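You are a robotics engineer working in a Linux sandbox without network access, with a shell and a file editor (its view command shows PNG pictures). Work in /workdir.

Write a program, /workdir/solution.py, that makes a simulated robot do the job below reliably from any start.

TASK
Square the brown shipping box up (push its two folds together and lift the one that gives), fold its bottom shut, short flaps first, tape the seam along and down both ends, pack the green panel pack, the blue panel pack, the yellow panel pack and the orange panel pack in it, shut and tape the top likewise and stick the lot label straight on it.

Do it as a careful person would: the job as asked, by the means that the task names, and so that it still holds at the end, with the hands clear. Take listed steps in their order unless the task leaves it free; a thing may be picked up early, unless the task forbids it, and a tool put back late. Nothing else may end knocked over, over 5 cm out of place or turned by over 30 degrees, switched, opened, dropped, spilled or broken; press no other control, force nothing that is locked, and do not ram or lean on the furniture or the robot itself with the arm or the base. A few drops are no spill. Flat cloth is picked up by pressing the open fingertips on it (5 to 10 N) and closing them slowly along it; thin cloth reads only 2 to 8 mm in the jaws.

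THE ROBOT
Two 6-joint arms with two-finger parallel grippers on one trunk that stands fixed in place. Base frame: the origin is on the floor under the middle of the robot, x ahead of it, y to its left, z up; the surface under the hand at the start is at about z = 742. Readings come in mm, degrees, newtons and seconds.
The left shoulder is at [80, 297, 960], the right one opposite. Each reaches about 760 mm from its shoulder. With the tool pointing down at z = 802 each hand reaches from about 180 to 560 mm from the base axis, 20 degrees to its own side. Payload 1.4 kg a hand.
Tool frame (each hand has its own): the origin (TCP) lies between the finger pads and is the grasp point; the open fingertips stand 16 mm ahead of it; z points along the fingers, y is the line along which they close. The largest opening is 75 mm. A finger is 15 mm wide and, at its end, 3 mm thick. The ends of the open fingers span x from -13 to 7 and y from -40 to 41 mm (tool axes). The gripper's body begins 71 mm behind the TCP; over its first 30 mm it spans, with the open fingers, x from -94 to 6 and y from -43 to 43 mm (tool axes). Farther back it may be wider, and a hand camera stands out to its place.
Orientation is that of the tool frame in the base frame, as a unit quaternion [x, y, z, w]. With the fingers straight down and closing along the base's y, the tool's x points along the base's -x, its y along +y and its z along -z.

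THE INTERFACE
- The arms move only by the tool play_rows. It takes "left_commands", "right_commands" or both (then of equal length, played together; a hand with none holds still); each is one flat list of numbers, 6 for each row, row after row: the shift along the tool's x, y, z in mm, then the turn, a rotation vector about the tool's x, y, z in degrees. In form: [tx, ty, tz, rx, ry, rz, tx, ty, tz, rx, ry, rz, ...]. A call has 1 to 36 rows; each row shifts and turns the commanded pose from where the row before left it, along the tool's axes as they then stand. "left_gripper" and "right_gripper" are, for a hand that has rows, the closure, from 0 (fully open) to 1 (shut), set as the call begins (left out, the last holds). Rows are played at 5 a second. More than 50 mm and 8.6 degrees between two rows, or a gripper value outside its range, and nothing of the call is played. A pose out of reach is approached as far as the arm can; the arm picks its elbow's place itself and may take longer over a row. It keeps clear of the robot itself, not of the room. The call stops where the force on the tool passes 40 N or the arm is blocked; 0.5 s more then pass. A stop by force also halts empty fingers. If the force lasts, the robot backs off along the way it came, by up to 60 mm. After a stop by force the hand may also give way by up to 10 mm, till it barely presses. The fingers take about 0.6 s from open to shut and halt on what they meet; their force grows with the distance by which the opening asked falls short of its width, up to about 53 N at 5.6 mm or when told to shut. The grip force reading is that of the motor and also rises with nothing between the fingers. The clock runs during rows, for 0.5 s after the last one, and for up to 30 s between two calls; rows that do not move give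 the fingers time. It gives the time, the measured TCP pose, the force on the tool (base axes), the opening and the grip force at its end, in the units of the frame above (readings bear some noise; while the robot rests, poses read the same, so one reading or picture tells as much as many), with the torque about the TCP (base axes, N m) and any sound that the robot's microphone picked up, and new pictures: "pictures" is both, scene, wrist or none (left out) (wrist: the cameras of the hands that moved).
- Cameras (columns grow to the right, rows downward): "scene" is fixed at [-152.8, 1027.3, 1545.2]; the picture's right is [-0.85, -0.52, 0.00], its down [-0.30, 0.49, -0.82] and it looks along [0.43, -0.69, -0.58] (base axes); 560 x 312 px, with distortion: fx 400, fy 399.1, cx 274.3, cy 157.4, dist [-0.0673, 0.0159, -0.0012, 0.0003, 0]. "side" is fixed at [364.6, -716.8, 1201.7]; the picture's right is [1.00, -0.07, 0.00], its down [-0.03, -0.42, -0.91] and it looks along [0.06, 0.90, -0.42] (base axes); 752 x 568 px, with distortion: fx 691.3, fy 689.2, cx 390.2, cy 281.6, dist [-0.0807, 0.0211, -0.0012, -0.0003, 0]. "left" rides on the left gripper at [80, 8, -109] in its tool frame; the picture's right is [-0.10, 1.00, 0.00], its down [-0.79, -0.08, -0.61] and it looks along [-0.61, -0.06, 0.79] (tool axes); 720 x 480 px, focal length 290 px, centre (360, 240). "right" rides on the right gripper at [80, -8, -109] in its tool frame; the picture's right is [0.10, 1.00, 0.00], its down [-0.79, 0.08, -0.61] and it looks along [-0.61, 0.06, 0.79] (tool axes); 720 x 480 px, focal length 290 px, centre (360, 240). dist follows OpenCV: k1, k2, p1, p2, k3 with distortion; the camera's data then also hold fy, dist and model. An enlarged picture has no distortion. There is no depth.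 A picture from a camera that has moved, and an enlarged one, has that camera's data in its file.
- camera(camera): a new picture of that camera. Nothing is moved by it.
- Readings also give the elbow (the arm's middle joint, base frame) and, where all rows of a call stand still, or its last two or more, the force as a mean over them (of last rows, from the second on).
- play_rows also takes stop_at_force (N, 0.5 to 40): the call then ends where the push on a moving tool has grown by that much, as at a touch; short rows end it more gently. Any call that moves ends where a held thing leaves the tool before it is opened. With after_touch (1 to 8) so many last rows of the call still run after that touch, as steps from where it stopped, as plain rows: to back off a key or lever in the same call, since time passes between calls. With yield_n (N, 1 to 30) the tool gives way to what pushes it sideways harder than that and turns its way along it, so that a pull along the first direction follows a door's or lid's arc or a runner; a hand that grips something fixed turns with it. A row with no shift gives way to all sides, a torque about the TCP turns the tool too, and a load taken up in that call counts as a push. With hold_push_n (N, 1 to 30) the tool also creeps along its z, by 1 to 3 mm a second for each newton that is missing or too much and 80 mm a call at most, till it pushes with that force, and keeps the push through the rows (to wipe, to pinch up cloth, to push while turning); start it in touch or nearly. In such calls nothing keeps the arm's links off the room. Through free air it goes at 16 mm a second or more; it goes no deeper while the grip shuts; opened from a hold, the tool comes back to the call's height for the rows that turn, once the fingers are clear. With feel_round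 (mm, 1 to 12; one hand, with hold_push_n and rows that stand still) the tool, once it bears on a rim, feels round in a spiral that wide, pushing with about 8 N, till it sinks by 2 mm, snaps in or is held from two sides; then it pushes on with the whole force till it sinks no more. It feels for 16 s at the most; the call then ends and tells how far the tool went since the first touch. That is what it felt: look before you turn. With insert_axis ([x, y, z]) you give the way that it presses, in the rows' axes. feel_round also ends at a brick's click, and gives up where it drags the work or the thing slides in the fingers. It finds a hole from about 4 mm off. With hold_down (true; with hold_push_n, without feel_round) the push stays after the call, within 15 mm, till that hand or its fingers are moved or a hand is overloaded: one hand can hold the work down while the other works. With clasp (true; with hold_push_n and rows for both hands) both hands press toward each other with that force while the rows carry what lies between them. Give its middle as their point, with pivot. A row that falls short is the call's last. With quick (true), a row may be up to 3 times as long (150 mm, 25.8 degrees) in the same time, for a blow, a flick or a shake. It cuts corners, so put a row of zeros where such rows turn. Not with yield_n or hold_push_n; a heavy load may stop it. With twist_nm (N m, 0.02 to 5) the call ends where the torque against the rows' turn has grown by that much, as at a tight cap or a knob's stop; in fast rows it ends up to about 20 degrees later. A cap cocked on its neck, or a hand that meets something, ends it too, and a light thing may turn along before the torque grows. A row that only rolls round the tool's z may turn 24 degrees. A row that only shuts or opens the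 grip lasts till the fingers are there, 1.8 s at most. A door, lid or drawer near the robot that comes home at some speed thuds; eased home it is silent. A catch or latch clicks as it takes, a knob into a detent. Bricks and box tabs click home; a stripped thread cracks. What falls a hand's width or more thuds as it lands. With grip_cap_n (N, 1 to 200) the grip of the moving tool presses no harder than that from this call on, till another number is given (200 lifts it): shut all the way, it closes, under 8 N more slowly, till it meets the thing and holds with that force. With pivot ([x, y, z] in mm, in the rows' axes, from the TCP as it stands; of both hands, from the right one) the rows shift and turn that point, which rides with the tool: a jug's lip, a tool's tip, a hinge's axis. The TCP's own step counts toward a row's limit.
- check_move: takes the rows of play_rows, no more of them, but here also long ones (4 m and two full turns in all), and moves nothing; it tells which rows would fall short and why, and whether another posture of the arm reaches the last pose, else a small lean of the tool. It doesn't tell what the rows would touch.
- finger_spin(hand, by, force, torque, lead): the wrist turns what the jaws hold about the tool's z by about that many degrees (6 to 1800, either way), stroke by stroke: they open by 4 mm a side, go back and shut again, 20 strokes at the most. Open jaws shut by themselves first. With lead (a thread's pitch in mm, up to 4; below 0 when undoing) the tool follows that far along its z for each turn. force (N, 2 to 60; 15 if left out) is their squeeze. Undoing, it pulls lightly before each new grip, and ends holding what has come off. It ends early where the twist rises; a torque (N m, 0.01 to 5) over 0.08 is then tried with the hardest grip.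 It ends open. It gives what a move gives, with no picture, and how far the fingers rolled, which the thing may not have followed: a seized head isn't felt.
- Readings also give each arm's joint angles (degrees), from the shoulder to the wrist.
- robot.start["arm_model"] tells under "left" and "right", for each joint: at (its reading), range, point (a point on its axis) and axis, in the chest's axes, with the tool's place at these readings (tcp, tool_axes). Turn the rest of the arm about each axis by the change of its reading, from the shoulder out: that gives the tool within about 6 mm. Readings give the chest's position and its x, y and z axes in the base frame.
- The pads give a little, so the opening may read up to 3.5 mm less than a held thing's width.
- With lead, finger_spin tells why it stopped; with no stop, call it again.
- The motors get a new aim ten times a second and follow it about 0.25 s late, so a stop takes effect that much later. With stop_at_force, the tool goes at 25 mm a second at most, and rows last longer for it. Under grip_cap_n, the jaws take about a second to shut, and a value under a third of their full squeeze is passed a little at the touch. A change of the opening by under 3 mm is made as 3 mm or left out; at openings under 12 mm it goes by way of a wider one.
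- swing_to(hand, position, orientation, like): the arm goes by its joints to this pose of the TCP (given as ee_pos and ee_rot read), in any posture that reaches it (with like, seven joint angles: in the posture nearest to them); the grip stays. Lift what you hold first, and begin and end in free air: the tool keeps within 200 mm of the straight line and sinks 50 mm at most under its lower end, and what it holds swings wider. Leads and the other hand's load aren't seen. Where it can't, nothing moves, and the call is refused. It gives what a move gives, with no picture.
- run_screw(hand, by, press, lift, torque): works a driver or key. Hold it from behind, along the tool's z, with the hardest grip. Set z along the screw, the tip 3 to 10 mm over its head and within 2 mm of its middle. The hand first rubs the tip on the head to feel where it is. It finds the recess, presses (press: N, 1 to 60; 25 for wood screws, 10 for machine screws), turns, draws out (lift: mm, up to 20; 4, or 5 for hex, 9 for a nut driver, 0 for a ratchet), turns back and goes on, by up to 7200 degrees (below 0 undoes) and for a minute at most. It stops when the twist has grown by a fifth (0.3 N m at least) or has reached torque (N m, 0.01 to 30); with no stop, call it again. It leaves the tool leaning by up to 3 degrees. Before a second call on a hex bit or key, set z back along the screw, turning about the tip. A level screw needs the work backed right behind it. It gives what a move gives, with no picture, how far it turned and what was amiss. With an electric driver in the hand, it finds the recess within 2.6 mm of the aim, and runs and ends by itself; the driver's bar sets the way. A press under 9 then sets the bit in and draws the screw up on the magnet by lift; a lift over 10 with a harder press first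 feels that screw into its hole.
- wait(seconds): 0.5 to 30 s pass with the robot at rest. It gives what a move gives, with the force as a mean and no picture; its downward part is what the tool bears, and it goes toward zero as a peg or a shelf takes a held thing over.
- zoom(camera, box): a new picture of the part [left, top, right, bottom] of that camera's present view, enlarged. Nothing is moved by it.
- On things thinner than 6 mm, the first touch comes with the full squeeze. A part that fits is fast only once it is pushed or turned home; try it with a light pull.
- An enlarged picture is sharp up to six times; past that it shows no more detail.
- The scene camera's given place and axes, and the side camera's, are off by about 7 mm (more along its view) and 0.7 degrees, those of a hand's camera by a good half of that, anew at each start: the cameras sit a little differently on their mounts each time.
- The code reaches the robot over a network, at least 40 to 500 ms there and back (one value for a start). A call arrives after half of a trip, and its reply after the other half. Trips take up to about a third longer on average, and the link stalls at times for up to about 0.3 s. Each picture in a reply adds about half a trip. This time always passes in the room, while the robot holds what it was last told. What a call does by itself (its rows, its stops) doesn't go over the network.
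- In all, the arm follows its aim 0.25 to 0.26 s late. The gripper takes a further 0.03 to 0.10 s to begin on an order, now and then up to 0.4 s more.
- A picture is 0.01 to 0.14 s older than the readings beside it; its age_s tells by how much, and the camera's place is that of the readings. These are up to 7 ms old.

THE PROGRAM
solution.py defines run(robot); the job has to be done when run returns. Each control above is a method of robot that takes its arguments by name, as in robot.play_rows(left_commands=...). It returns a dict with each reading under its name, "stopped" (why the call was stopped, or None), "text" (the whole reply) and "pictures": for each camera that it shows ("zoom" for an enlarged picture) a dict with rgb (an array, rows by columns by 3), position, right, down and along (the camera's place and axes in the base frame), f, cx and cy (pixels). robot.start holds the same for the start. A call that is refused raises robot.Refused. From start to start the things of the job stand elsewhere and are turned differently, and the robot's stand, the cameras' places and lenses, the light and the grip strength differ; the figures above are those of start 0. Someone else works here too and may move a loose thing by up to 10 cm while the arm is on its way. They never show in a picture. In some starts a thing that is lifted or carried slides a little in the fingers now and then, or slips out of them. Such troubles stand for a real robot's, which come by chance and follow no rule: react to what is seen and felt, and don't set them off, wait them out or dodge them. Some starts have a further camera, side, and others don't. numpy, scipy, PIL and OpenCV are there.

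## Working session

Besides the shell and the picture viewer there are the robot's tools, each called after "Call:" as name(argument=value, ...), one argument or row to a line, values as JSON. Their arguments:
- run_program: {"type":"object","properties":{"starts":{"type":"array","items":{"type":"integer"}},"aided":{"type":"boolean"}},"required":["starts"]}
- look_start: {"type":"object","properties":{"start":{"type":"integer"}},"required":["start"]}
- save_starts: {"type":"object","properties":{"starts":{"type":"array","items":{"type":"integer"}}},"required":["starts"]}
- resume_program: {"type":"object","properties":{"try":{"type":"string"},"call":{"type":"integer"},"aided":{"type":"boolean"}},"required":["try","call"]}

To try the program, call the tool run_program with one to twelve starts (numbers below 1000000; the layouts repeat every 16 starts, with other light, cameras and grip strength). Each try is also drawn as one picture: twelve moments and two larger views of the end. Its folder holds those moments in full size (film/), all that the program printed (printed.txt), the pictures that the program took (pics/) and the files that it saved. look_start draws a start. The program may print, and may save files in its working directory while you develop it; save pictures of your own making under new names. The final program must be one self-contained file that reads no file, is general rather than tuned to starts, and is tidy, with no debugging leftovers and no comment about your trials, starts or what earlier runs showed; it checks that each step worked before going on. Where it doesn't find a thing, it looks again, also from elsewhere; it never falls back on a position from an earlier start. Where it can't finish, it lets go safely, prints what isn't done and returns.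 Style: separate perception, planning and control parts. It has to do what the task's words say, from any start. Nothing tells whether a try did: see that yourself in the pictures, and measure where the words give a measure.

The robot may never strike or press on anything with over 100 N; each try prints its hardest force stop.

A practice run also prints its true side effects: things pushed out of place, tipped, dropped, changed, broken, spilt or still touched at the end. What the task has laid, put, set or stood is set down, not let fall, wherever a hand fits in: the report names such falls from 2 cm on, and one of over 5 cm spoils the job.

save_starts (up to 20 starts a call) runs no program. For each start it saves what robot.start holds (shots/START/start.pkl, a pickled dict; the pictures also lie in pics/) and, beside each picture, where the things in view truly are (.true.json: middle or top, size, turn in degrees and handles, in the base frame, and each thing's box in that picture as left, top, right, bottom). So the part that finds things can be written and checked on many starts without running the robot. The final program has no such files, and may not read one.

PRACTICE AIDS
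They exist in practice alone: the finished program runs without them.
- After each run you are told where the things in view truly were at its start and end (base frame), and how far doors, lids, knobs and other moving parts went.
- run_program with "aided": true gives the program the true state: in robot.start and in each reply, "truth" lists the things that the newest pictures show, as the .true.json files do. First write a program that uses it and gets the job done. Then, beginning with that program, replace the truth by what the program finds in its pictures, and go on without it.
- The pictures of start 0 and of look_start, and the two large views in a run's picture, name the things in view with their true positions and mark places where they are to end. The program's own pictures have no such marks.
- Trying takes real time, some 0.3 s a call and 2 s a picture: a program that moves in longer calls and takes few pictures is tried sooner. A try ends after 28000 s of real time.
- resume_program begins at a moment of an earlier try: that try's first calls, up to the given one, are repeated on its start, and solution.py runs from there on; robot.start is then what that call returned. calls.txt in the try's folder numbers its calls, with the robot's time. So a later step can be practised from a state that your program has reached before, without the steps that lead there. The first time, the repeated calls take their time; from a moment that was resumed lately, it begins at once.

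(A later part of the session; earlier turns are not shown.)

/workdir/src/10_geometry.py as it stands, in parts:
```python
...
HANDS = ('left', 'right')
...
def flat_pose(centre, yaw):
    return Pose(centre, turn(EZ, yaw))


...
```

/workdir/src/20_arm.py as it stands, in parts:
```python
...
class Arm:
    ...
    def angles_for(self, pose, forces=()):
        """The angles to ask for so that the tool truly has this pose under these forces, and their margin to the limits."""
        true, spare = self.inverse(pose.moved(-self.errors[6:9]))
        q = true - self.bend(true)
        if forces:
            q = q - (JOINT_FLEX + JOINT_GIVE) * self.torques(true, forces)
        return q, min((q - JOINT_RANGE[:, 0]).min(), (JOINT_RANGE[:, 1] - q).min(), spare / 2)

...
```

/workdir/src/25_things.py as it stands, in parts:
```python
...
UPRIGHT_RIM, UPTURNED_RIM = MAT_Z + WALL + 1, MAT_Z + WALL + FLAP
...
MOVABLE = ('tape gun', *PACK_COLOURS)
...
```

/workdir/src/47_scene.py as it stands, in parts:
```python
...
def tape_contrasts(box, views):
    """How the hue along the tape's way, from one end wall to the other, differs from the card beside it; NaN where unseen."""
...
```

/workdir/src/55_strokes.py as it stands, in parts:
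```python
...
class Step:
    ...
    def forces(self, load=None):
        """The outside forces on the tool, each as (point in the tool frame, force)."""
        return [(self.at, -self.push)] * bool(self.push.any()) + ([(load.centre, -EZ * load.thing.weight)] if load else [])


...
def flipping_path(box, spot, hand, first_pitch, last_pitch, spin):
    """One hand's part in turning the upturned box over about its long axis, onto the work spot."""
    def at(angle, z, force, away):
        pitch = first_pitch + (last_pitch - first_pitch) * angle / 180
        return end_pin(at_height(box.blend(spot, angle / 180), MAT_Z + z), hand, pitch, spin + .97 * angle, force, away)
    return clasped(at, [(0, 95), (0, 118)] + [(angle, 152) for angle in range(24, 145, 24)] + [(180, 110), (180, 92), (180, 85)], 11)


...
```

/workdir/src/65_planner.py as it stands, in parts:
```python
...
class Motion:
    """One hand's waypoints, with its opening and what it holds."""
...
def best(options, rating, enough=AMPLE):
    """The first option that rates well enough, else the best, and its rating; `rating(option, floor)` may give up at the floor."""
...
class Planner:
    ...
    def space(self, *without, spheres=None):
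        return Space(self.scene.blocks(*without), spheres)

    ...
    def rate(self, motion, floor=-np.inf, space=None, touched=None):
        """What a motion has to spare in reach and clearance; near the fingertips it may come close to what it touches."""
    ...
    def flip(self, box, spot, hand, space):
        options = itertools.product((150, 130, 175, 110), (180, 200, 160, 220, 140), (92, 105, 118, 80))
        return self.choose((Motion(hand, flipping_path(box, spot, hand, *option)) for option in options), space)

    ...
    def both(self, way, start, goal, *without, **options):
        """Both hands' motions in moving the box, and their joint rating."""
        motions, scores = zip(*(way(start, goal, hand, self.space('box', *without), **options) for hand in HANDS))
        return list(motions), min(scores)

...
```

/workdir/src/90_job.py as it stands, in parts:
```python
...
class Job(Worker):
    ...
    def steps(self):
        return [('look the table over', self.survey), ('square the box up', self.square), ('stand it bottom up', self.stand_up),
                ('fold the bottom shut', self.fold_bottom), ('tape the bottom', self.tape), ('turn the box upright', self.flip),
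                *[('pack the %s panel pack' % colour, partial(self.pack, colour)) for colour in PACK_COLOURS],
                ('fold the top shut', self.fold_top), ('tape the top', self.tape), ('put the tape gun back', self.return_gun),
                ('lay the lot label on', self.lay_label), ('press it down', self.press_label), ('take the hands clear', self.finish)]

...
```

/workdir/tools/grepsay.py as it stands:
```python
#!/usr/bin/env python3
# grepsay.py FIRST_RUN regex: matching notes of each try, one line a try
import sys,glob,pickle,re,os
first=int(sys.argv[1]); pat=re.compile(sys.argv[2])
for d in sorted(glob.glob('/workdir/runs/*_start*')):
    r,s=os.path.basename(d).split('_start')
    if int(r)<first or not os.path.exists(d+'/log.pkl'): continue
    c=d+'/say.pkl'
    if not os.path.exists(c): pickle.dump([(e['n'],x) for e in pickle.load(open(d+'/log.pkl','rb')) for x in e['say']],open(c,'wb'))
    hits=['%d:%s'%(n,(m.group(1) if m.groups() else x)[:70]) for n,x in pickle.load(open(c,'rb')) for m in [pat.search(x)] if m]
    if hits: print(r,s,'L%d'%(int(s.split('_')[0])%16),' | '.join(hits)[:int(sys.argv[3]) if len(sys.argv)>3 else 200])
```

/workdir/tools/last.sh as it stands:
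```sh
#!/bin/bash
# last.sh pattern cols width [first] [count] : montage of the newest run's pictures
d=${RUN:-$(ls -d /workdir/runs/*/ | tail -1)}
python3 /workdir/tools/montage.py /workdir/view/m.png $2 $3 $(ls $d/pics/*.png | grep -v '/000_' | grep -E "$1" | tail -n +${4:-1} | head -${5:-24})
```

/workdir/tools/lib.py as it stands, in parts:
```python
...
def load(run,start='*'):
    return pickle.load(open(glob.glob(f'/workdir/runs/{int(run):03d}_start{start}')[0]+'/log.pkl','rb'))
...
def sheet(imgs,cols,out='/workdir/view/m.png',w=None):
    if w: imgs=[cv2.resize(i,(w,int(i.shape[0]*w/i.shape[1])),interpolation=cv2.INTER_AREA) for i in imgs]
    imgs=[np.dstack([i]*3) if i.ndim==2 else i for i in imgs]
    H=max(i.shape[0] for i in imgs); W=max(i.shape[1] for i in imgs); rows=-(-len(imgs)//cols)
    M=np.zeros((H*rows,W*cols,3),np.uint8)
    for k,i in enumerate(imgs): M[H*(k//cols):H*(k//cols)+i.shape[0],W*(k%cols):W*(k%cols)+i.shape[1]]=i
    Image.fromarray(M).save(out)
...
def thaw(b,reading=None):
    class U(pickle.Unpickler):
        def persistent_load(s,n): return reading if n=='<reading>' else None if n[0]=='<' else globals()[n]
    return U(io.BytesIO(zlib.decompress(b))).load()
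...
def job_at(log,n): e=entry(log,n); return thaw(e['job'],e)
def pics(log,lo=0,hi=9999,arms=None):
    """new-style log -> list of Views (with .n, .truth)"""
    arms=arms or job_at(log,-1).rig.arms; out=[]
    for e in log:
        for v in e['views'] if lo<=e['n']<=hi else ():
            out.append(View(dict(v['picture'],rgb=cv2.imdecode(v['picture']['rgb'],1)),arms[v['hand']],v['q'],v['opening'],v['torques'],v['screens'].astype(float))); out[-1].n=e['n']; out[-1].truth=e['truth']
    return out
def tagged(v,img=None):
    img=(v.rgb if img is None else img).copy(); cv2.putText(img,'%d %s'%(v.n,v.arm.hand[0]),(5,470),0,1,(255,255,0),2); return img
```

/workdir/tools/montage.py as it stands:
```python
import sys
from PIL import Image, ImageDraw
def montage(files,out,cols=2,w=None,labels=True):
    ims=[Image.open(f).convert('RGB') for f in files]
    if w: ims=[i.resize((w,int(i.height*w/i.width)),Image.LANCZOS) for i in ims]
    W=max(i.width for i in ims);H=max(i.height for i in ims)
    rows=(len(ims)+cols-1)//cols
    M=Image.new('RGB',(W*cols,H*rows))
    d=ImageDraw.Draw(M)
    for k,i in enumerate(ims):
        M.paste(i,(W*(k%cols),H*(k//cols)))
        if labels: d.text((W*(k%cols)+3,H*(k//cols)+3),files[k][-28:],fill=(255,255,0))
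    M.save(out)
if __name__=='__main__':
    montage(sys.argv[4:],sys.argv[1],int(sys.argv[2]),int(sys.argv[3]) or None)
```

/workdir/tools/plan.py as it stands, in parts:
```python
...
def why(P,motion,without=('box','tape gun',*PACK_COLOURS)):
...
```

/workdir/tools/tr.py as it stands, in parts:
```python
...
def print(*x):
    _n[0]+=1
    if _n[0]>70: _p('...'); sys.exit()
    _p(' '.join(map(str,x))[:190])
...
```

Call:
resume_program(
  try="087_start149",
  call=112,
  aided=true,
)

```text
start 149: the program ran to its end; ended at 312 s after 27 calls; force stops 0; side effects: none; picture: runs/088_start149/film.png
truly, at the start (base frame, mm): brown shipping box middle [485.0, 28.0, 744.0], turned -90.0 degrees; green panel pack middle [349.0, 305.0, 760.0], turned 62.0 degrees; brown shipping box inside top [441.0, 28.0, 820.0], turned -90.0 degrees; blue panel pack middle [552.0, 241.0, 760.0], turned -32.0 degrees; yellow panel pack middle [434.0, -283.0, 761.0], turned 116.0 degrees; orange panel pack middle [535.0, -287.0, 760.0], turned 172.0 degrees; lot label middle [458.0, 355.0, 815.0], turned -66.0 degrees; brown shipping box back bottom flap middle [397.0, -122.0, 753.0], turned to 0.0 degrees (shut 90.0, open 0.0); brown shipping box right bottom flap middle [401.0, -157.0, 746.0], turned to -0.0 degrees (shut 90.0, open 0.0); brown shipping box front bottom flap middle [397.0, 28.0, 744.0], turned to 0.0 degrees (shut 90.0, open 0.0); brown shipping box left bottom flap middle [400.0, 63.0, 750.0], turned to 0.0 degrees (shut 90.0, open 0.0); brown shipping box back wall middle [486.0, -122.0, 753.0], turned to 178.0 degrees (shut 90.0, open 0.0); label feeder middle [493.0, 371.0, 777.0], turned -66.0 degrees; brown shipping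 box right wall middle [486.0, -157.0, 746.0], turned to 2.0 degrees (shut 90.0, open 0.0); brown shipping box left wall middle [485.0, 63.0, 750.0], turned to 2.0 degrees (shut 90.0, open 0.0); brown shipping box back top flap middle [575.0, -121.0, 753.0], turned to 0.0 degrees (shut 90.0, open 0.0)
truly, at the end (base frame, mm): brown shipping box middle [528.0, 3.0, 897.0], turned -83.0 degrees; green panel pack middle [349.0, 305.0, 760.0], turned 62.0 degrees; brown shipping box inside top [573.0, 8.0, 820.0], turned -83.0 degrees; blue panel pack middle [553.0, 242.0, 760.0], turned -31.0 degrees; yellow panel pack middle [434.0, -283.0, 761.0], turned 116.0 degrees; orange panel pack middle [363.0, -383.0, 760.0], turned 165.0 degrees; lot label middle [458.0, 355.0, 815.0], turned -66.0 degrees; brown shipping box right top flap middle [458.0, -125.0, 820.0], turned to -0.0 degrees (shut 90.0, open 0.0); brown shipping box left top flap middle [432.0, 97.0, 820.0], turned to 0.2 degrees (shut 90.0, open 0.0); brown shipping box left wall middle [517.0, 107.0, 820.0], turned to 84.4 degrees (shut 90.0, open 0.0); brown shipping box right wall middle [542.0, -115.0, 820.0], turned to 84.4 degrees (shut 90.0, open 0.0); brown shipping box front top flap middle [440.0, -7.0, 896.0], turned to 0.4 degrees (shut 90.0, open 0.0); brown shipping box left bottom flap middle [601.0, 117.0, 820.0], turned to 0.0 degrees (shut 90.0, open 0.0); brown shipping box back top flap middle [442.0, -21.0, 744.0], turned to 1.1 degrees (shut 90.0, open 0.0); brown shipping box right bottom flap middle [626.0, -105.0, 821.0], turned to 0.0 degrees (shut 90.0, open 0.0); brown shipping box back wall middle [530.0, -11.0, 744.0], turned to 95.6 degrees (shut 90.0, open 0.0)
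truly, parts that move: brown shipping box back bottom flap turns from 90 (shut) to 0 (open) degrees: 0 at the start, 0 to 0 on the way, 0 at the end; brown shipping box right bottom flap turns from 90 (shut) to 0 (open) degrees: -0 at the start, -0 to -0 on the way, 0 at the end; brown shipping box front bottom flap turns from 90 (shut) to 0 (open) degrees: 0 at the start, 0 to 0 on the way, 0 at the end; brown shipping box left bottom flap turns from 90 (shut) to 0 (open) degrees: 0 at the start, 0 to 0 on the way, 0 at the end; brown shipping box back wall turns from 90 (shut) to 0 (open) degrees: 178 at the start, 45 to 178 on the way, 95.6 at the end; brown shipping box right wall turns from 90 (shut) to 0 (open) degrees: 2 at the start, 2 to 135 on the way, 84.4 at the end; brown shipping box left wall turns from 90 (shut) to 0 (open) degrees: 2 at the start, 2 to 135 on the way, 84.4 at the end; brown shipping box back top flap turns from 90 (shut) to 0 (open) degrees: 0 at the start, 0 to 4.1 on the way, 1.1 at the end
```

```bash
cd /workdir && cat > /tmp/a.py <<'E'
exec(open('/workdir/tools/lib.py').read())
L=load(87,162); V=pics(L,295,295)+pics(L,310,310)
sheet([tagged(v) for v in V],2,out='/workdir/view/a.png',w=560)
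box=flat_pose((370.7,-36.8,UPTURNED_RIM),-97.3)
np.set_printoptions(precision=2)
print(tape_contrasts(box,V[2:]))
print(tape_contrasts(flat_pose((356.7,-32.9,UPTURNED_RIM),-93.6),V[:2]))
E
python3 /tmp/a.py; cat src/30_view.py
```

```text
[0.55 0.52 0.51 0.37 0.25 0.47 0.55 0.57 0.57  nan 0.01]
[0.73 0.71 0.7  0.69 0.67 0.69 0.7  0.71 0.71 0.28 0.6 ]
# ======================================================================================
# Perception: pictures
# ======================================================================================

HIDDEN_BY = {'card': ('red', 'orange', 'yellow', 'blue'), **dict.fromkeys((*PACK_COLOURS, 'label on green', 'neutral'), ('card',))}


def labels_on(ground, neutral, light):
    """The narrow, mostly neutral patches that lie amid a ground colour and are lighter than it."""
    narrow = cv2.morphologyEx(np.uint8(~ground), cv2.MORPH_TOPHAT, np.ones((55, 55)))
    count, patches = cv2.connectedComponents(cv2.morphologyEx(narrow, cv2.MORPH_OPEN, np.ones((3, 3))), connectivity=4)
    rims = cv2.dilate(patches.astype(np.uint16), np.ones((5, 5))) * (patches == 0)

    def mean(image, areas):
        return np.bincount(areas.ravel(), image.ravel(), count) / np.maximum(np.bincount(areas.ravel(), None, count), 1)
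    fitting = (mean(neutral, patches) > .6) & (mean(ground, rims) > .68) & (mean(light, patches) > mean(light, rims) + .17)
    return fitting[patches] & (patches > 0)


class View:
    """A hand camera's picture, placed where that camera truly was; `screens` are spheres that may hide the scene."""

    def __init__(self, picture, arm, q, opening, torques, screens):
        self.rgb, self.arm, self.q, self.opening, self.torques = picture['rgb'], arm, q, opening, torques
        self.f, self.centre = picture['f'], vec(picture['cx'], picture['cy']) - .5
        self.read = Pose(picture['position'], axes(picture['along'], picture['right']))
        self.screens, self.outlines = screens, {}
        self.place()

    def place(self):
        """Applies the arm's present calibration."""
        self.tool = self.arm.correction(self.q, self.torques) @ self.read @ CAMERA_MOUNT[self.arm.hand].inv()
        self.pose = self.tool @ self.arm.mount()

    def project(self, points):
        """Pixels and depths of points."""
        d = (np.asarray(points, float) - self.pose.p) @ self.pose.R
        return self.centre + self.f * d[..., :2] / np.maximum(d[..., 2:], 1), d[..., 2]

    def rays(self, pixels):
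        xy = (np.asarray(pixels, float) - self.centre) / self.f
        d = np.concatenate([xy, np.ones_like(xy[..., :1])], -1) @ self.pose.R.T
        return d / np.linalg.norm(d, axis=-1, keepdims=True)

    def sample(self, image, points):
        """An image's values at the places where these points show; 0 outside the picture."""
        pixels, depths = self.project(points)
        return map_coordinates(image, np.moveaxis(pixels, -1, 0)[::-1], np.float32, order=1) * (depths > 20)

    @cached_property
    def clear(self):
        """Mask of the pixels that the robot itself does not cover."""
        mask = np.ones(self.rgb.shape[:2], np.uint8)
        finger = np.array([(11, -2, 19), (11, 7, 19), (-14, -2, 19), (-14, 7, 19),
                           (-94, -2, -66), (9, -2, -66), (9, 26, -66), (-94, 26, -66)]) + EY * self.opening / 2
        for part in (finger, finger * (1, -1, 1), cuboid((106, 104, 65), (-43, 0, -92.5))):
            pixels = self.project(self.tool @ part)[0]
            cv2.fillConvexPoly(mask, cv2.convexHull(np.clip(pixels, -9000, 9000).astype(np.int32)), 0)
        offsets = self.screens[:, :3] - self.pose.p
        tangents = np.sqrt(np.maximum((offsets ** 2).sum(1) - (self.screens[:, 3] + 8) ** 2, 0))
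        pixels = np.dstack(np.meshgrid(np.arange(3, mask.shape[1], 6), np.arange(3, mask.shape[0], 6)))
        return mask * cv2.resize((self.rays(pixels) @ offsets.T < tangents).all(2).astype(np.uint8), mask.shape[::-1])

    @cached_property
    def tints(self):
        """Logarithms of red over green, of green over blue, and of green over the gripper's grey."""
        light = np.log(cv2.GaussianBlur(self.rgb, (3, 3), .6) / self.arm.grey + .07).astype(np.float32)
        return light[..., 0] - light[..., 1], light[..., 1] - light[..., 2], light[..., 1]

    @cached_property
    def masks(self):
        """The pixels of each colour."""
        a, b, light = self.tints
        table = (a < -.22) & (b > -.02) & (b < .4)
        neutral = (np.abs(a) < .14) & (np.abs(b) < .15)
        masks = {'table': table, 'neutral': neutral, 'white': neutral & (light >= 1.05),
                 'label on green': labels_on(table, neutral, light),
                 'green': table & (light > np.median(light[table]) + .17) if table.any() else table,
                 'card': (a > .07) & (a < .34) & (b > .17) & (b < .56), 'red': (a > .27) & (b < np.minimum(a - .18, .4)),
                 'orange': (a > .28) & (a < .85) & (b >= .5), 'deep orange': (a > .43) & (a < .85) & (b >= .5),
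                 'yellow': (a > -.2) & (a <= .28) & (b >= .56), 'blue': (a < -.3) & (b < -.17)}
        masks = {name: mask.astype(np.uint8) for name, mask in masks.items()}
        for name in ('card', 'neutral'):
            masks[name] = cv2.morphologyEx(masks[name], cv2.MORPH_CLOSE, np.ones((3, 3)))
        labels = cv2.morphologyEx(masks['white'], cv2.MORPH_CLOSE, np.ones((3, 3)))
        cv2.drawContours(masks['white'], cv2.findContours(labels, cv2.RETR_EXTERNAL, cv2.CHAIN_APPROX_NONE)[0], -1, 1, -1)
        return {name: cv2.medianBlur(mask, 3) for name, mask in masks.items()}

    def known(self, colour):
        """Mask of the pixels that tell whether a thing of this colour is there, and not behind another."""
        hidden = sum((self.masks[name] for name in HIDDEN_BY.get(colour, ())), np.zeros_like(self.clear))
        return self.clear * (cv2.dilate(cv2.erode(hidden, np.ones((3, 3))), np.ones((7, 7))) == 0)

    def outline(self, colour):
        """Each pixel's distance outside this colour's outline, and the mask of the pixels that count."""
        if colour not in self.outlines:
            mask, known = self.masks[colour], self.known(colour)
            outside, inside = (np.minimum(cv2.distanceTransform(1 - side * known, cv2.DIST_L2, 5), 500) for side in (mask, 1 - mask))
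            distance = cv2.GaussianBlur(outside - inside + mask - np.float32(.5), (3, 3), .8)
            self.outlines[colour] = distance, cv2.erode(known, np.ones((7, 7)), borderValue=0)
        return self.outlines[colour]
```

View /workdir/view/a.png

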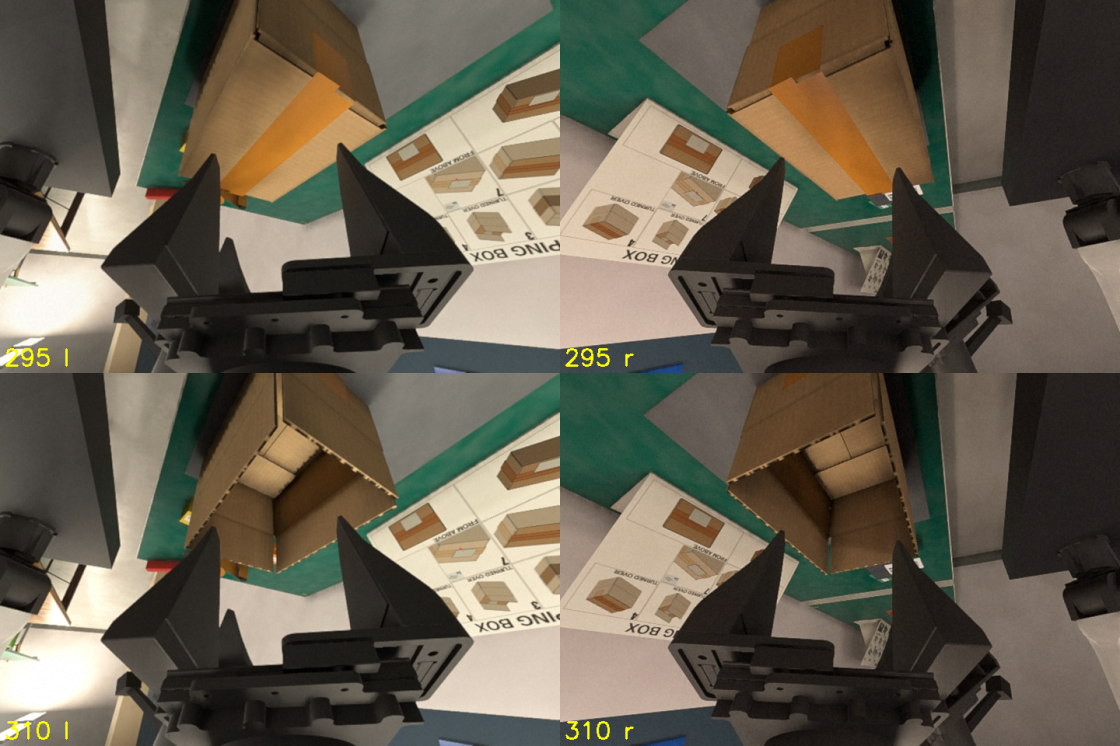

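```bash
cd /workdir && python3 tools/tr.py 88 149 -t box -h | cut -c1-200; tools/last.sh 'zoom' 3 420; ls runs/088_start149/pics | head -30
```

```text
112 284s __init__    box(485,-24,744)y-88 t0 w88 B0/-0/0/0 T0/-0/0/0
113 286s main LR  l[465,106,838] F[-1,2,2] w74.8 r[464,-153,856] F[0,-2,1] w75.0 box(484,-22,744)y-89 t0 w89 B0/-0/0/0 T0/-0/0/0
114 286s main>peek    box(484,-23,744)y-89 t0 w89 B0/-0/0/0 T0/-0/0/0
116 289s main LR  l[462,104,848] F[0,5,-2] w74.8 r[464,-152,866] F[1,-6,-2] w75.0 box(479,-23,751)y-88 t3 w89 B0/-0/0/0 T0/-0/0/0
119 292s main LR  l[457,106,880] F[-2,6,-2] w74.8 r[461,-151,895] F[0,-6,-1] w75.0 box(447,-22,783)y-88 t18 w89 B0/-0/0/0 T0/-0/0/0
122 295s main LR  l[454,111,910] F[-2,5,-1] w74.8 r[457,-146,921] F[0,-7,0] w75.0 box(409,-18,823)y-89 t39 w89 B0/-0/0/0 T0/-0/0/0
125 298s main LR  l[450,117,926] F[-1,3,-1] w74.8 r[452,-140,931] F[-2,-3,-1] w75.0 mid(421,-13,886)y-88 t102 w89 B0/-0/0/0 T0/-0/0/0
126 298s main>peek    mid(421,-13,887)y-88 t102 w89 B0/-0/0/0 T0/-0/0/0
128 302s main LR  l[445,121,916] F[-3,3,1] w74.8 r[446,-136,919] F[-3,-4,0] w75.0 mid(406,-9,892)y-88 t122 w89 B0/-0/0/0 T0/-0/0/0
131 305s main LR  l[442,124,901] F[0,4,2] w74.9 r[441,-132,900] F[-1,-5,1] w75.0 mid(405,-6,886)y-89 t123 w87 B0/0/0/0 T0/-0/0/0
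134 308s main LR  l[442,126,892] F[-1,0,1] w74.8 r[440,-133,891] F[0,-2,-1] w75.0 mid(405,-5,887)y-88 t125 w87 B0/0/0/0 T0/-0/0/4
135 308s main>peek    mid(405,-4,887)y-88 t125 w87 B0/0/0/0 T0/-0/0/4
137 311s main LR  l[441,146,884] F[-4,-3,0] w74.8 r[435,-151,882] F[-2,0,0] w75.0 mid(529,-4,820)y-83 t180 w84 B0/0/0/0 T0/-0/0/1
141_scene.json
141_scene.png
143_scene.json
143_scene.png
144_zoom.json
144_zoom.png
146_scene.json
146_scene.png
147_zoom.json
147_zoom.png
149_scene.json
149_scene.png
150_zoom.json
150_zoom.png
152_scene.json
152_scene.png
153_zoom.json
153_zoom.png
155_scene.json
155_scene.png
156_zoom.json
156_zoom.png
158_scene.json
158_scene.png
159_zoom.json
159_zoom.png
161_scene.json
161_scene.png
162_zoom.json
162_zoom.png
```

View /workdir/view/m.png

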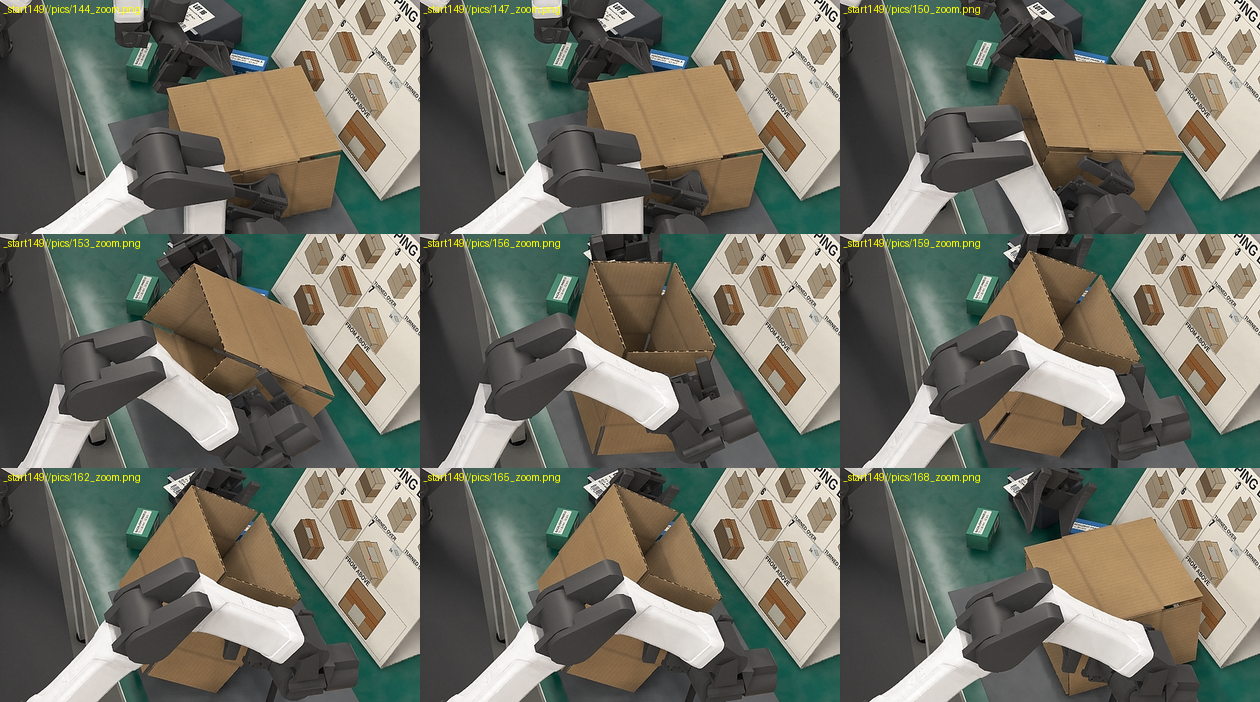

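```bash
cd /workdir && python3 tools/tr.py 87 152 @5 330 -t box | cut -c1-200 | head -50; cat tools/plan.py; cat tools/sub.py
```

```text
269 523s tape    mid(358,-44,868)y-43 t90 w87 B92/92/90/90 T0/-0/0/2
       STEP 5 turn the box upright
271 526s face>go>travel R   mid(358,-44,868)y-43 t90 w87 B92/92/90/90 T0/-0/1/2
273 527s flip>see_box>watch_box    
       see box [357.2 -41.5 918.2] -42.9 [ 1.  90.  90.  91.  88.8] share 0.99 doubt 0.92 | need turn the box 17.94
279 540s turn_box>perform>confirm_box    
       conf [358.  -42.4 918.3] -43.4 [ 1.1 90.  90.  91.  90.2] share 1.0 doubt 0.46
280 546s flip>turn_box>perform LR   mid(354,-43,868)y-93 t90 w87 B92/92/90/90 T0/-0/1/2
286 559s turn_box>see_box>watch_box    
       see box [351.4 -43.1 919.2] -93.3 [ 1.4 90.  90.  90.  90.5] share 0.97 doubt 0.96 | need slide the box back 20.0
292 572s move_box>perform>confirm_box    
       conf [353.6 -42.1 920.2] -93.2 [ 1.8 90.  90.  90.9 92. ] share 1.0 doubt 0.65
293 577s slide_box_back>move_box>perform LR   mid(382,-44,868)y-95 t90 w87 B92/92/90/90 T0/-0/1/2
294 581s face>go>travel L   mid(382,-44,868)y-95 t90 w87 B92/92/90/90 T0/-0/1/1
299 588s slide_box_back>see_box>watch_box    
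       see box [380.2 -42.3 918.9] -94.9 [ 2.5 90.  90.  90.  91.1] share 0.96 doubt 0.91 | PRINT Trying again: there is no room or reach to turn the box over.
304 594s flip>see_box>watch_box    
       see box [378.9 -43.4 919.1] -94.8 [ 1.6 90.  90.  90.  90.8] share 0.94 doubt 0.74 | need slide the box back 20.0
310 606s move_box>perform>confirm_box    
       conf [382.  -42.4 920.2] -94.7 [ 2.5 90.  90.  91.2 94.5] share 1.0 doubt 0.61
311 611s slide_box_back>move_box>perform LR   mid(384,-44,868)y-95 t90 w87 B92/92/90/90 T0/-0/1/1
317 622s slide_box_back>see_box>watch_box    
       see box [381.3 -45.  918.8] -95.0 [ 0.6 90.  90.  89.3 92.3] share 0.93 doubt 1.01 | PRINT Trying again: there is no room or reach to turn the box over.
322 628s flip>see_box>watch_box    
       see box [379.9 -43.9 919.4] -95.0 [ 1.5 90.  89.8 90.  91.8] share 0.92 doubt 1.01 | need slide the box back 20.0
328 641s move_box>perform>confirm_box    
       conf [383.4 -42.4 920.4] -94.8 [ 1.9 90.  89.8 91.4 93.3] share 1.0 doubt 0.61
exec(open('/workdir/tools/lib.py').read())
LAY=pickle.load(open('/workdir/tools/layouts.pkl','rb'))
def planner(k):
    l=LAY[k]; s=Scene(); p,R,half=l['card']; s.fixed=FURNITURE+[Block(Pose(p,R),2*half)]; s.table=l['table']
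    for n,(p,y) in l['seen'].items(): s[n].pose=flat_pose(p,y)
    return Planner(arms_of(l['errors']),s)
def chart(s,title='',spheres=None,extra=(),res=3.6):
    im=np.full((int(720/res),int(1440/res),3),255,np.uint8); px=lambda P:np.round(np.column_stack([640-np.asarray(P)[:,1],800-np.asarray(P)[:,0]])/res).astype(np.int32)
    cv2.fillConvexPoly(im,px(s.table),(205,235,215))
    for x in range(100,800,100): im[px([(x,0)])[0,1],::4]=120
    for y in range(-700,601,100): im[::4,px([(0,y)])[0,0]]=120 if y else 0
    for x in spheres if spheres is not None else (): cv2.circle(im,tuple(px([x])[0].tolist()),int(x[3]/res),(255,150,255),1)
    c=s.fixed[2]; cv2.polylines(im,[px(c.pose@np.array([(-28,-235,-165),(-28,235,-165)]))],False,(0,0,0),2)
    for n,t in s.items():
        for b in t.blocks() if t.pose else (): cv2.fillConvexPoly(im,cv2.convexHull(px(b.corners())),{'box':MC['card'],'tape gun':(255,0,0),'lot label':(90,90,90),**MC}[n])
    for b in extra: cv2.polylines(im,[cv2.convexHull(px(b.corners()))],True,(0,0,255),1)
    cv2.putText(im,str(title),(3,15),0,.5,(0,0,0)); return im
def why(P,motion,without=('box','tape gun',*PACK_COLOURS)):
    r=P.rate(motion); worst=(r,'reach')
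    obs={'table':P.scene.fixed[:1],'trunk':P.scene.fixed[1:2],'card':P.scene.fixed[2:3],**{n:t.blocks() for n,t in P.scene.items() if n not in without and t.pose}}
    for k,st in enumerate(motion.steps):
        sp=P.spheres(motion,st)
        for n,b in obs.items():
            g=Space(b).gaps(sp); i=g.argmin(); part='fing' if i<38 else 'body' if i<53 else 'cam' if i<59 else 'load' if i<len(sp)-17 else 'wrist' if i<len(sp)-13 else 'arm'
            worst=min(worst,(g[i],'%s/%s@%d'%(n.split()[-1],part,k)))
    return worst
SPOTS={k:{a:(Pose(*b) if isinstance(b,tuple) else b) for a,b in v.items()} for i in '01' for k,v in pickle.load(open('/workdir/tools/spots%s.pkl'%i,'rb')).items()}
def sub(p,a,b):
    import glob
    p=glob.glob('/workdir/src/%s*'%p)[0] if '/' not in p else p; s=open(p).read(); assert s.count(a)==1,(p,s.count(a),a); open(p,'w').write(s.replace(a,b))
def swap(p,start,end,new):
    """replace from `start` up to (not including) `end`"""
    import glob
    p=glob.glob('/workdir/src/%s*'%p)[0] if '/' not in p else p; s=open(p).read(); assert s.count(start)==1,(p,s.count(start),start); a=s.index(start); b=s.index(end,a+1) if end else len(s); open(p,'w').write(s[:a]+new+s[b:])
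```

```bash
cd /workdir && cat src/20_arm.py | sed -n 1,109p; cat > /tmp/a.py <<'E'
exec(open('/workdir/tools/plan.py').read())
L=load(87,152); job=job_at(L,299); P=job.plan; box=job.scene['box'].pose
print('spot',job.spot.p,job.spot.yaw,'box',box.p,box.yaw)
for start in (box,job.spot):
  for h in HANDS:
    m,s=P.flip(start,job.spot,h,P.space('box',*MOVABLE)); print(h,s,why(P,m))
    print([round(3*P.arms[h].angles_for(st.pose,st.forces())[1]) for st in m.steps])
m,s=P.both(P.flip,box,job.spot,*MOVABLE)
for mm in m:
  for st in mm.steps[2:-2]: print(mm.hand,*P.arms[mm.hand].angles_for(st.pose,st.forces()))
E
python3 /tmp/a.py; python3 tools/grepsay.py 83 'need (turn the box over|work on the box|stand the box up)' 250 | sed 's/need //g; s/the box//g'| cut -c1-150
```

```text
# ======================================================================================
# Arm kinematics
# ======================================================================================

JOINT_RANGE = np.array([[-148, 173], [-88, 118], [22, 166], [-88, 88], [2, 178], [-118, 118]], float)
JOINT_FLEX = vec(0, .05, .03, .4, .6, .2)       # degrees per N m
JOINT_GIVE = vec(.716, .716, .716, 5.73, 5.73, 5.73)       # degrees per N m by which a motor trails its command
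JOINT_PLAY = vec(0, 0, 0, .1, .1, .06)          # degrees, taken up by gravity
UPPER_ARM, FOREARM, WRIST_LINK, HAND_LENGTH, HAND_OFFSET = 264.0, np.hypot(60, 245), 74.1, 166.25, 44.0
WIDEST = 75.0
CAMERA_MOUNT = {
    'left': Pose((81.2, 9.15, -110.05), axes((-.6092, -.059, .7908), (-.0967, .9953, 0))),
    'right': Pose((80.1, -7.85, -109.2), axes((-.6091, .0602, .7908), (.098, .9952, 0)))}


def outward(hand, point):
    """The level direction from a hand's shoulder to a point."""
    return unit((point - vec(60, 300 * SIDE[hand], 0)) * (1, 1, 0))


class Arm:
    """One arm: its nominal kinematics, and how far the real one departs from its readings."""

    def __init__(self, hand):
        self.hand, s = hand, SIDE[hand]
        self.side = s
        self.points = np.array([[60, 300 * s, 919.1], [80, 300 * s, 960], [80, 300 * s, 1224], [20, 300 * s, 1469],
                                [-19.5, 300 * s, 1543.1], [20, 264.8 * s, 1543.1]])
        self.axes = np.array([[0, 0, -s], [0, 1, 0], [0, 1, 0], [0, 1, 0], [-s, 0, 0], [0, 1, 0]], float)
        self.zero_tool = Pose((64, 133.8 * s, 1543.1), axes((0, -s, 0), EX))
        self.errors = np.zeros(15)      # joint offsets (6), base shift (3), camera shift (3), camera turn (3)
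        self.grey = vec(55, 55, 55)     # how its camera shows its own grey gripper

    def chain(self, q):
        """Nominal tool pose, and a point on and the direction of each joint's axis."""
        R, t, points, directions = np.eye(3), np.zeros(3), [], []
        for point, axis, angle in zip(self.points, self.axes, q):
            points.append(R @ point + t)
            directions.append(R @ axis)
            R = R @ from_rotvec(axis * angle)
            t = points[-1] - R @ point
        return Pose(t, R) @ self.zero_tool, np.array(points), np.array(directions)

    def forward(self, q):
        return self.chain(q)[0]

    def command(self, q):
        """The pose to ask for so as to get these angles, as far as the joints go."""
        return self.forward(np.clip(q, *JOINT_RANGE.T))

    def inverse(self, pose):
        """Nominal joint angles (elbow up) and the arm's spare length; below 0 is out of reach."""
        s = self.side
        wrist = pose.p - HAND_OFFSET * pose.R[:, 0] - HAND_LENGTH * pose.R[:, 2] - vec(60, 300 * s, 960)
        azimuth = heading(wrist)
        x, _, z = (turn(EZ, -azimuth) @ pose.R).T
        pitch = np.degrees(np.arctan2(z[0], z[2]))
        pitch += 360 * (pitch < -70)
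        out = np.hypot(wrist[0], wrist[1]) - 20 - WRIST_LINK * sind(pitch)
        up = wrist[2] - WRIST_LINK * cosd(pitch)
        span = np.hypot(out, up)
        bend = np.arccos(np.clip((span ** 2 - UPPER_ARM ** 2 - FOREARM ** 2) / (2 * UPPER_ARM * FOREARM), -1, 1))
        shoulder = np.degrees(np.arctan2(out, up) - np.arctan2(FOREARM * np.sin(bend), UPPER_ARM + FOREARM * np.cos(bend)))
        elbow = np.degrees(bend + np.arctan2(60, 245))
        x0 = vec(cosd(pitch), 0, -sind(pitch))
        q = vec(-s * azimuth, shoulder, elbow, pitch - shoulder - elbow, np.degrees(np.arccos(np.clip(-s * z[1], -1, 1))),
                -s * np.degrees(np.arctan2(np.cross(x0, x) @ z, x0 @ x)))
        return q, UPPER_ARM + FOREARM - span

    def bend(self, q):
        """True minus read joint angles: offsets, and flex and play under the arm's own weight."""
        tool, points, directions = self.chain(q)
        wrist = tool @ (-HAND_OFFSET, 0, -HAND_LENGTH)
        centres = np.array([points[0], (points[1] + points[2]) / 2, (points[2] + points[3]) / 2, (points[3] + wrist) / 2,
                            wrist, tool @ (-36, 0, -91)])
        weights = vec(0, 12.2, 8.3, 4.5, 3.4, 4.9)
        lever = np.cumsum((weights[:, None] * centres)[::-1], 0)[::-1] - np.cumsum(weights[::-1])[::-1, None] * points
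        torque = (lever[:, 0] * directions[:, 1] - lever[:, 1] * directions[:, 0]) / 1000
        return self.errors[:6] + JOINT_FLEX * torque + JOINT_PLAY * np.tanh(torque / .03)

    def torques(self, q, forces):
        """Joint torques from outside forces, each given as (point in the tool frame, force)."""
        tool, points, directions = self.chain(q)
        return sum(((np.cross(tool @ at - points, force) * directions).sum(1) / 1000 for at, force in forces), np.zeros(6))

    def correction(self, q, torques=0):
        """The motion that takes anything read on the hand at these angles to its true place."""
        return self.forward(q + self.bend(q) + JOINT_FLEX * torques).moved(self.errors[6:9]) @ self.forward(q).inv()

    def mount(self):
        nominal = CAMERA_MOUNT[self.hand]
        return Pose(nominal.p + self.errors[9:12], from_rotvec(self.errors[12:15]) @ nominal.R)

    def angles_for(self, pose, forces=()):
        """The angles to ask for so that the tool truly has this pose under these forces, and their margin to the limits."""
        true, spare = self.inverse(pose.moved(-self.errors[6:9]))
        q = true - self.bend(true)
        if forces:
            q = q - (JOINT_FLEX + JOINT_GIVE) * self.torques(true, forces)
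        return q, min((q - JOINT_RANGE[:, 0]).min(), (JOINT_RANGE[:, 1] - q).min(), spare / 2)

    def pose_at(self, q, forces=()):
        """Where the tool truly comes to rest when these angles are asked for."""
        true = q
        for _ in range(3):
            true = q + self.bend(true) + (JOINT_FLEX + JOINT_GIVE) * self.torques(true, forces)
        return self.forward(true).moved(self.errors[6:9])


spot [380. -40. 742.] -95.71428571428571 box [380.2 -42.3 919. ] -94.8590710219093
left 9.291838711225726 (np.float64(9.291838711225726), 'label/cam@0')
[37, 51, 49, 42, 42, 40, 38, 36, 35, 34, 34, 35, 35, 35, 40, 42, 41]
right -8.312382199756783 (np.float64(-8.312382199756783), 'reach')
[-8, 18, 16, 13, 13, 14, 14, 15, 17, 19, 21, 25, 25, 25, 30, 33, 35]
left 7.816160815851962 (np.float64(7.816160815851962), 'label/cam@0')
[27, 46, 49, 38, 38, 36, 35, 34, 34, 34, 34, 35, 35, 35, 40, 42, 41]
right 9.279006784468294 (np.float64(9.279006784468294), 'reach')
[11, 12, 11, 12, 9, 17, 17, 17, 18, 19, 21, 25, 25, 25, 30, 33, 35]
left [ 12.9  40.1 148.9 -71.5  20.  -99.4] 16.47687044525067
left [ 14.7  40.  148.7 -71.9  16.1 -99.6] 14.052305530005547
left [ 14.7  32.9 149.8 -65.9  16.1 -99.6] 14.052305530005555
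left [ 14.5  17.8 146.  -41.9  15.3 -80.8] 13.330278313067371
left [ 14.1  16.4 139.8 -28.5  14.6 -62.5] 12.629147849982523
left [ 13.4  18.  132.4 -16.1  14.  -45.2] 12.039124061036063
left [ 12.8  21.7 124.8  -4.8  13.6 -28.7] 11.644477009005971
left [ 12.2  26.5 117.4   5.6  13.5 -13.1] 11.452675988918134
left [ 11.6  31.6 111.   15.1  13.4   1.8] 11.443073947708136
left [ 10.9  44.9 104.5  21.3  13.7  23. ] 11.66039356520423
left [ 10.9  47.7 104.5  18.5  13.7  23. ] 11.66039356520423
left [ 10.9  48.9 104.4  17.5  13.7  23. ] 11.660393565204213
left [  9.   48.9 104.5  17.7  15.2  22.6] 13.229572151676065
right [  -4.9   31.5  160.6  -63.2   10.4 -103. ] 5.366709522672949
right [  -3.3   31.5  160.7  -63.2    6.4 -103.1] 4.408064826294145
right [  -3.3   22.4  161.2  -54.6    6.4 -103.1] 4.408064826294155
right [ -3.1   5.5 154.8 -25.3   6.6 -85. ] 4.571550037280728
right [ -3.2   6.  147.9 -12.3   6.8 -67.6] 4.7815824973280305
right [ -3.4   9.4 140.6  -1.4   7.1 -50.9] 5.126330500181563
right [ -3.7  14.3 133.8   7.9   7.6 -34.9] 5.619453504837608
right [ -4.1  19.8 127.9  16.    8.3 -19.4] 6.2528051185660924
right [ -4.5  25.1 123.2  23.2   9.   -4.3] 7.004285006584112
right [ -5.3  39.5 119.1  25.6  10.3  17.3] 8.265721731617887
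right [ -5.3  42.8 118.9  22.4  10.3  17.3] 8.265721731617901
right [ -5.3  44.2 118.7  21.3  10.3  17.3] 8.26572173161792
right [ -6.8  44.2 118.7  21.1  11.9  16.9] 9.94210107554855
083 100 L4 38:work on  | 116:stand  up | 342:turn  over
083 101 L5 38:work on  | 108:stand  up | 273:turn  over
083 103 L7 38:work on 
083 104 L8 38:work on  | 109:stand  up | 279:turn  over
083 106 L10 38:work on  | 116:stand  up | 303:turn  over
083 108 L12 38:work on  | 135:stand  up | 293:turn  over
083 109 L13 38:work on  | 97:stand  up | 251:turn  over
083 110 L14 38:work on  | 168:stand  up | 323:turn  over
083 111 L15 38:work on  | 93:stand  up | 293:turn  over
083 96 L0 38:work on  | 129:stand  up | 257:turn  over
083 98 L2 38:work on  | 168:stand  up | 297:turn  over
083 99 L3 38:work on  | 114:stand  up | 273:turn  over
084 132 L4 38:work on  | 124:stand  up | 447:stand  up | 612:turn  over
084 134 L6 38:work on  | 113:stand  up | 282:turn  over
084 135 L7 38:work on  | 125:stand  up | 222:stand  up | 377:turn  over
084 137 L9 38:work on  | 142:stand  up | 295:turn  over
084 138 L10 38:work on  | 116:stand  up | 271:turn  over
084 139 L11 38:work on  | 93:stand  up | 261:turn  over
084 141 L13 38:work on  | 97:stand  up | 255:turn  over
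084 142 L14 38:work on  | 118:stand  up | 283:turn  over
084 144 L0 38:work on  | 125:stand  up | 255:turn  over
084 145 L1 38:work on  | 115:stand  up | 277:turn  over
084 146 L2 38:work on  | 186:stand  up | 328:turn  over
084 147 L3 38:work on  | 112:stand  up | 256:turn  over
087 148 L4 38:work on  | 124:stand  up
087 149 L5 38:work on  | 108:stand  up | 122:stand  up | 277:turn  over
087 151 L7 38:work on  | 127:stand  up
087 152 L8 38:work on  | 130:stand  up
087 153 L9 38:work on  | 136:stand  up | 291:turn  over
087 155 L11 38:work on  | 126:stand  up | 282:turn  over
087 156 L12 38:work on  | 136:stand  up | 306:turn  over
087 157 L13 38:work on  | 97:stand  up | 254:turn  over
087 159 L15 38:work on  | 93:stand  up | 258:turn  over
087 160 L0 38:work on  | 137:stand  up | 267:turn  over
087 162 L2 38:work on  | 164:stand  up | 296:turn  over | 329:turn  over
087 163 L3 38:work on  | 116:stand  up | 262:turn  over
```

```bash
cd /workdir && cat > tools/fliptest.py <<'E'
exec(open('/workdir/tools/plan.py').read())
import collections
rng=np.random.default_rng(0); used=collections.Counter()
def flip2(P,box,spot,hand,space):
    options=list(itertools.product((150,130,175,110,90,70),(180,200,160,220,140,120,100),(92,105,118,80,68)))
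    o,s=best(options,lambda o,f:P.rate(Motion(hand,flipping_path(box,spot,hand,*o)),f,space),12); used[hand,o]+=1
    return s
for run,st in [(87,s) for s in (149,152,153,155,156,157,159,160,162,163)]+[(84,s) for s in (132,134,135,138,142,145)]:
    if st%2!=int(sys.argv[1]): continue
    L=load(run,st); e=next(e for e in L if e.get('step')==5); job=thaw(e['job'],e); P=job.plan; out=[]
    for k in range(4):
        box=flat_pose(job.spot.p+(*rng.uniform(-14,10,2),177),job.spot.yaw+rng.uniform(-4,4))
        sp=P.space('box',*MOVABLE)
        out.append('%3.0f/%3.0f>%3.0f/%3.0f'%(*[P.flip(box,job.spot,h,sp)[1] for h in HANDS],*[flip2(P,box,job.spot,h,sp) for h in HANDS]))
    print('L%d'%(st%16),job.spot.p[:2],' | '.join(out),flush=True)
print(used.most_common(14))
E
(timeout 550 python3 tools/fliptest.py 0 > /tmp/f0.txt &  timeout 550 python3 tools/fliptest.py 1 > /tmp/f1.txt; wait); cat /tmp/f0.txt /tmp/f1.txt
```

```text
L8 [380. -40.]   3/ -4>  3/ -4 |   6/-29>  6/-29 |   7/ 10>  7/ 10 |  12/ 11> 12/ 11
L12 [395. -20.]  20/  3> 16/  3 |  20/ 20> 16/ 20 |  18/  4> 16/  4 |  20/ 20> 16/ 20
L0 [380.  20.]  19/  8> 13/  8 |  19/ 20> 19/ 20 |  18/ 20> 13/ 17 |  19/ 20> 13/ 16
L2 [380. -40.]   7/  6>  7/  6 |   0/  1>  0/  1 |   6/  8>  6/  8 |  17/ -1> 17/ -1
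L4 [395. -40.]   6/  7>  6/  7 |  -2/  9> -2/  9 |   8/ -0>  8/ -0 |   4/  6>  4/  6
L6 [395. -40.]  19/ -1> 19/ -1 |  20/-15> 20/-15 |  20/ -2> 20/ -2 |  20/-28> 20/-28
L10 [425. -20.]  20/ 20> 20/ 13 |  19/ 15> 19/ 15 |  20/ 17> 20/ 17 |  20/ 17> 20/ 17
L14 [395. -40.]  20/ 20> 16/ 20 |  20/ 14> 20/ 14 |  18/ 20> 16/ 20 |  20/ 19> 15/ 19
[(('right', (130, 180, 118)), 22), (('left', (130, 180, 105)), 12), (('left', (130, 180, 118)), 6), (('right', (110, 180, 118)), 4), (('left', (150, 160, 118)), 4), (('left', (110, 180, 92)), 3), (('right', (150, 180, 118)), 3), (('left', (150, 180, 118)), 3), (('right', (130, 180, 105)), 3), (('left', (130, 160, 118)), 2), (('left', (130, 180, 92)), 1), (('left', (110, 180, 105)), 1)]
L5 [425.   0.]  16/ 20> 16/ 20 |   9/ 20>  9/ 20 |  12/ 20> 12/ 20 |  10/ 20> 10/ 20
L9 [410.   0.]  20/  2> 20/  2 |  20/ 20> 20/ 12 |  19/ 16> 19/ 16 |  20/ 20> 20/ 20
L11 [395. -40.]  20/  9> 20/  9 |  20/ 20> 20/ 20 |  16/ 18> 15/ 18 |  18/ 20> 18/ 20
L13 [395. -20.]   7/ 10>  7/ 10 |  10/ 20> 10/ 20 |  16/ 20> 16/ 20 |  17/ 10> 17/ 10
L15 [395. -40.]  20/ 20> 15/ 20 |  20/ 20> 20/ 20 |  20/ 16> 13/ 16 |  20/ 17> 20/ 14
L3 [395. -55.]  -1/ -3> -1/ -3 |  -1/-21> -1/-21 |  -2/ -1> -2/ -1 |  -1/-25> -1/-25
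L7 [380.  20.]   5/ 20>  6/ 17 |   5/ 20>  6/ 20 |   5/ 20>  6/ 20 |   4/ 20>  4/ 20
L1 [410. -20.]  20/ 20> 20/ 20 |  20/ 11> 20/ 11 |  14/ 20> 14/ 20 |  20/ 15> 15/ 15
[(('right', (130, 180, 118)), 19), (('left', (130, 180, 105)), 11), (('left', (130, 180, 118)), 6), (('right', (150, 180, 118)), 5), (('left', (150, 180, 118)), 4), (('right', (110, 180, 118)), 4), (('left', (110, 180, 105)), 3), (('right', (130, 180, 105)), 3), (('left', (130, 200, 105)), 3), (('left', (150, 120, 118)), 2), (('right', (110, 180, 105)), 1), (('left', (110, 180, 118)), 1), (('left', (130, 120, 118)), 1), (('left', (150, 140, 118)), 1)]
```

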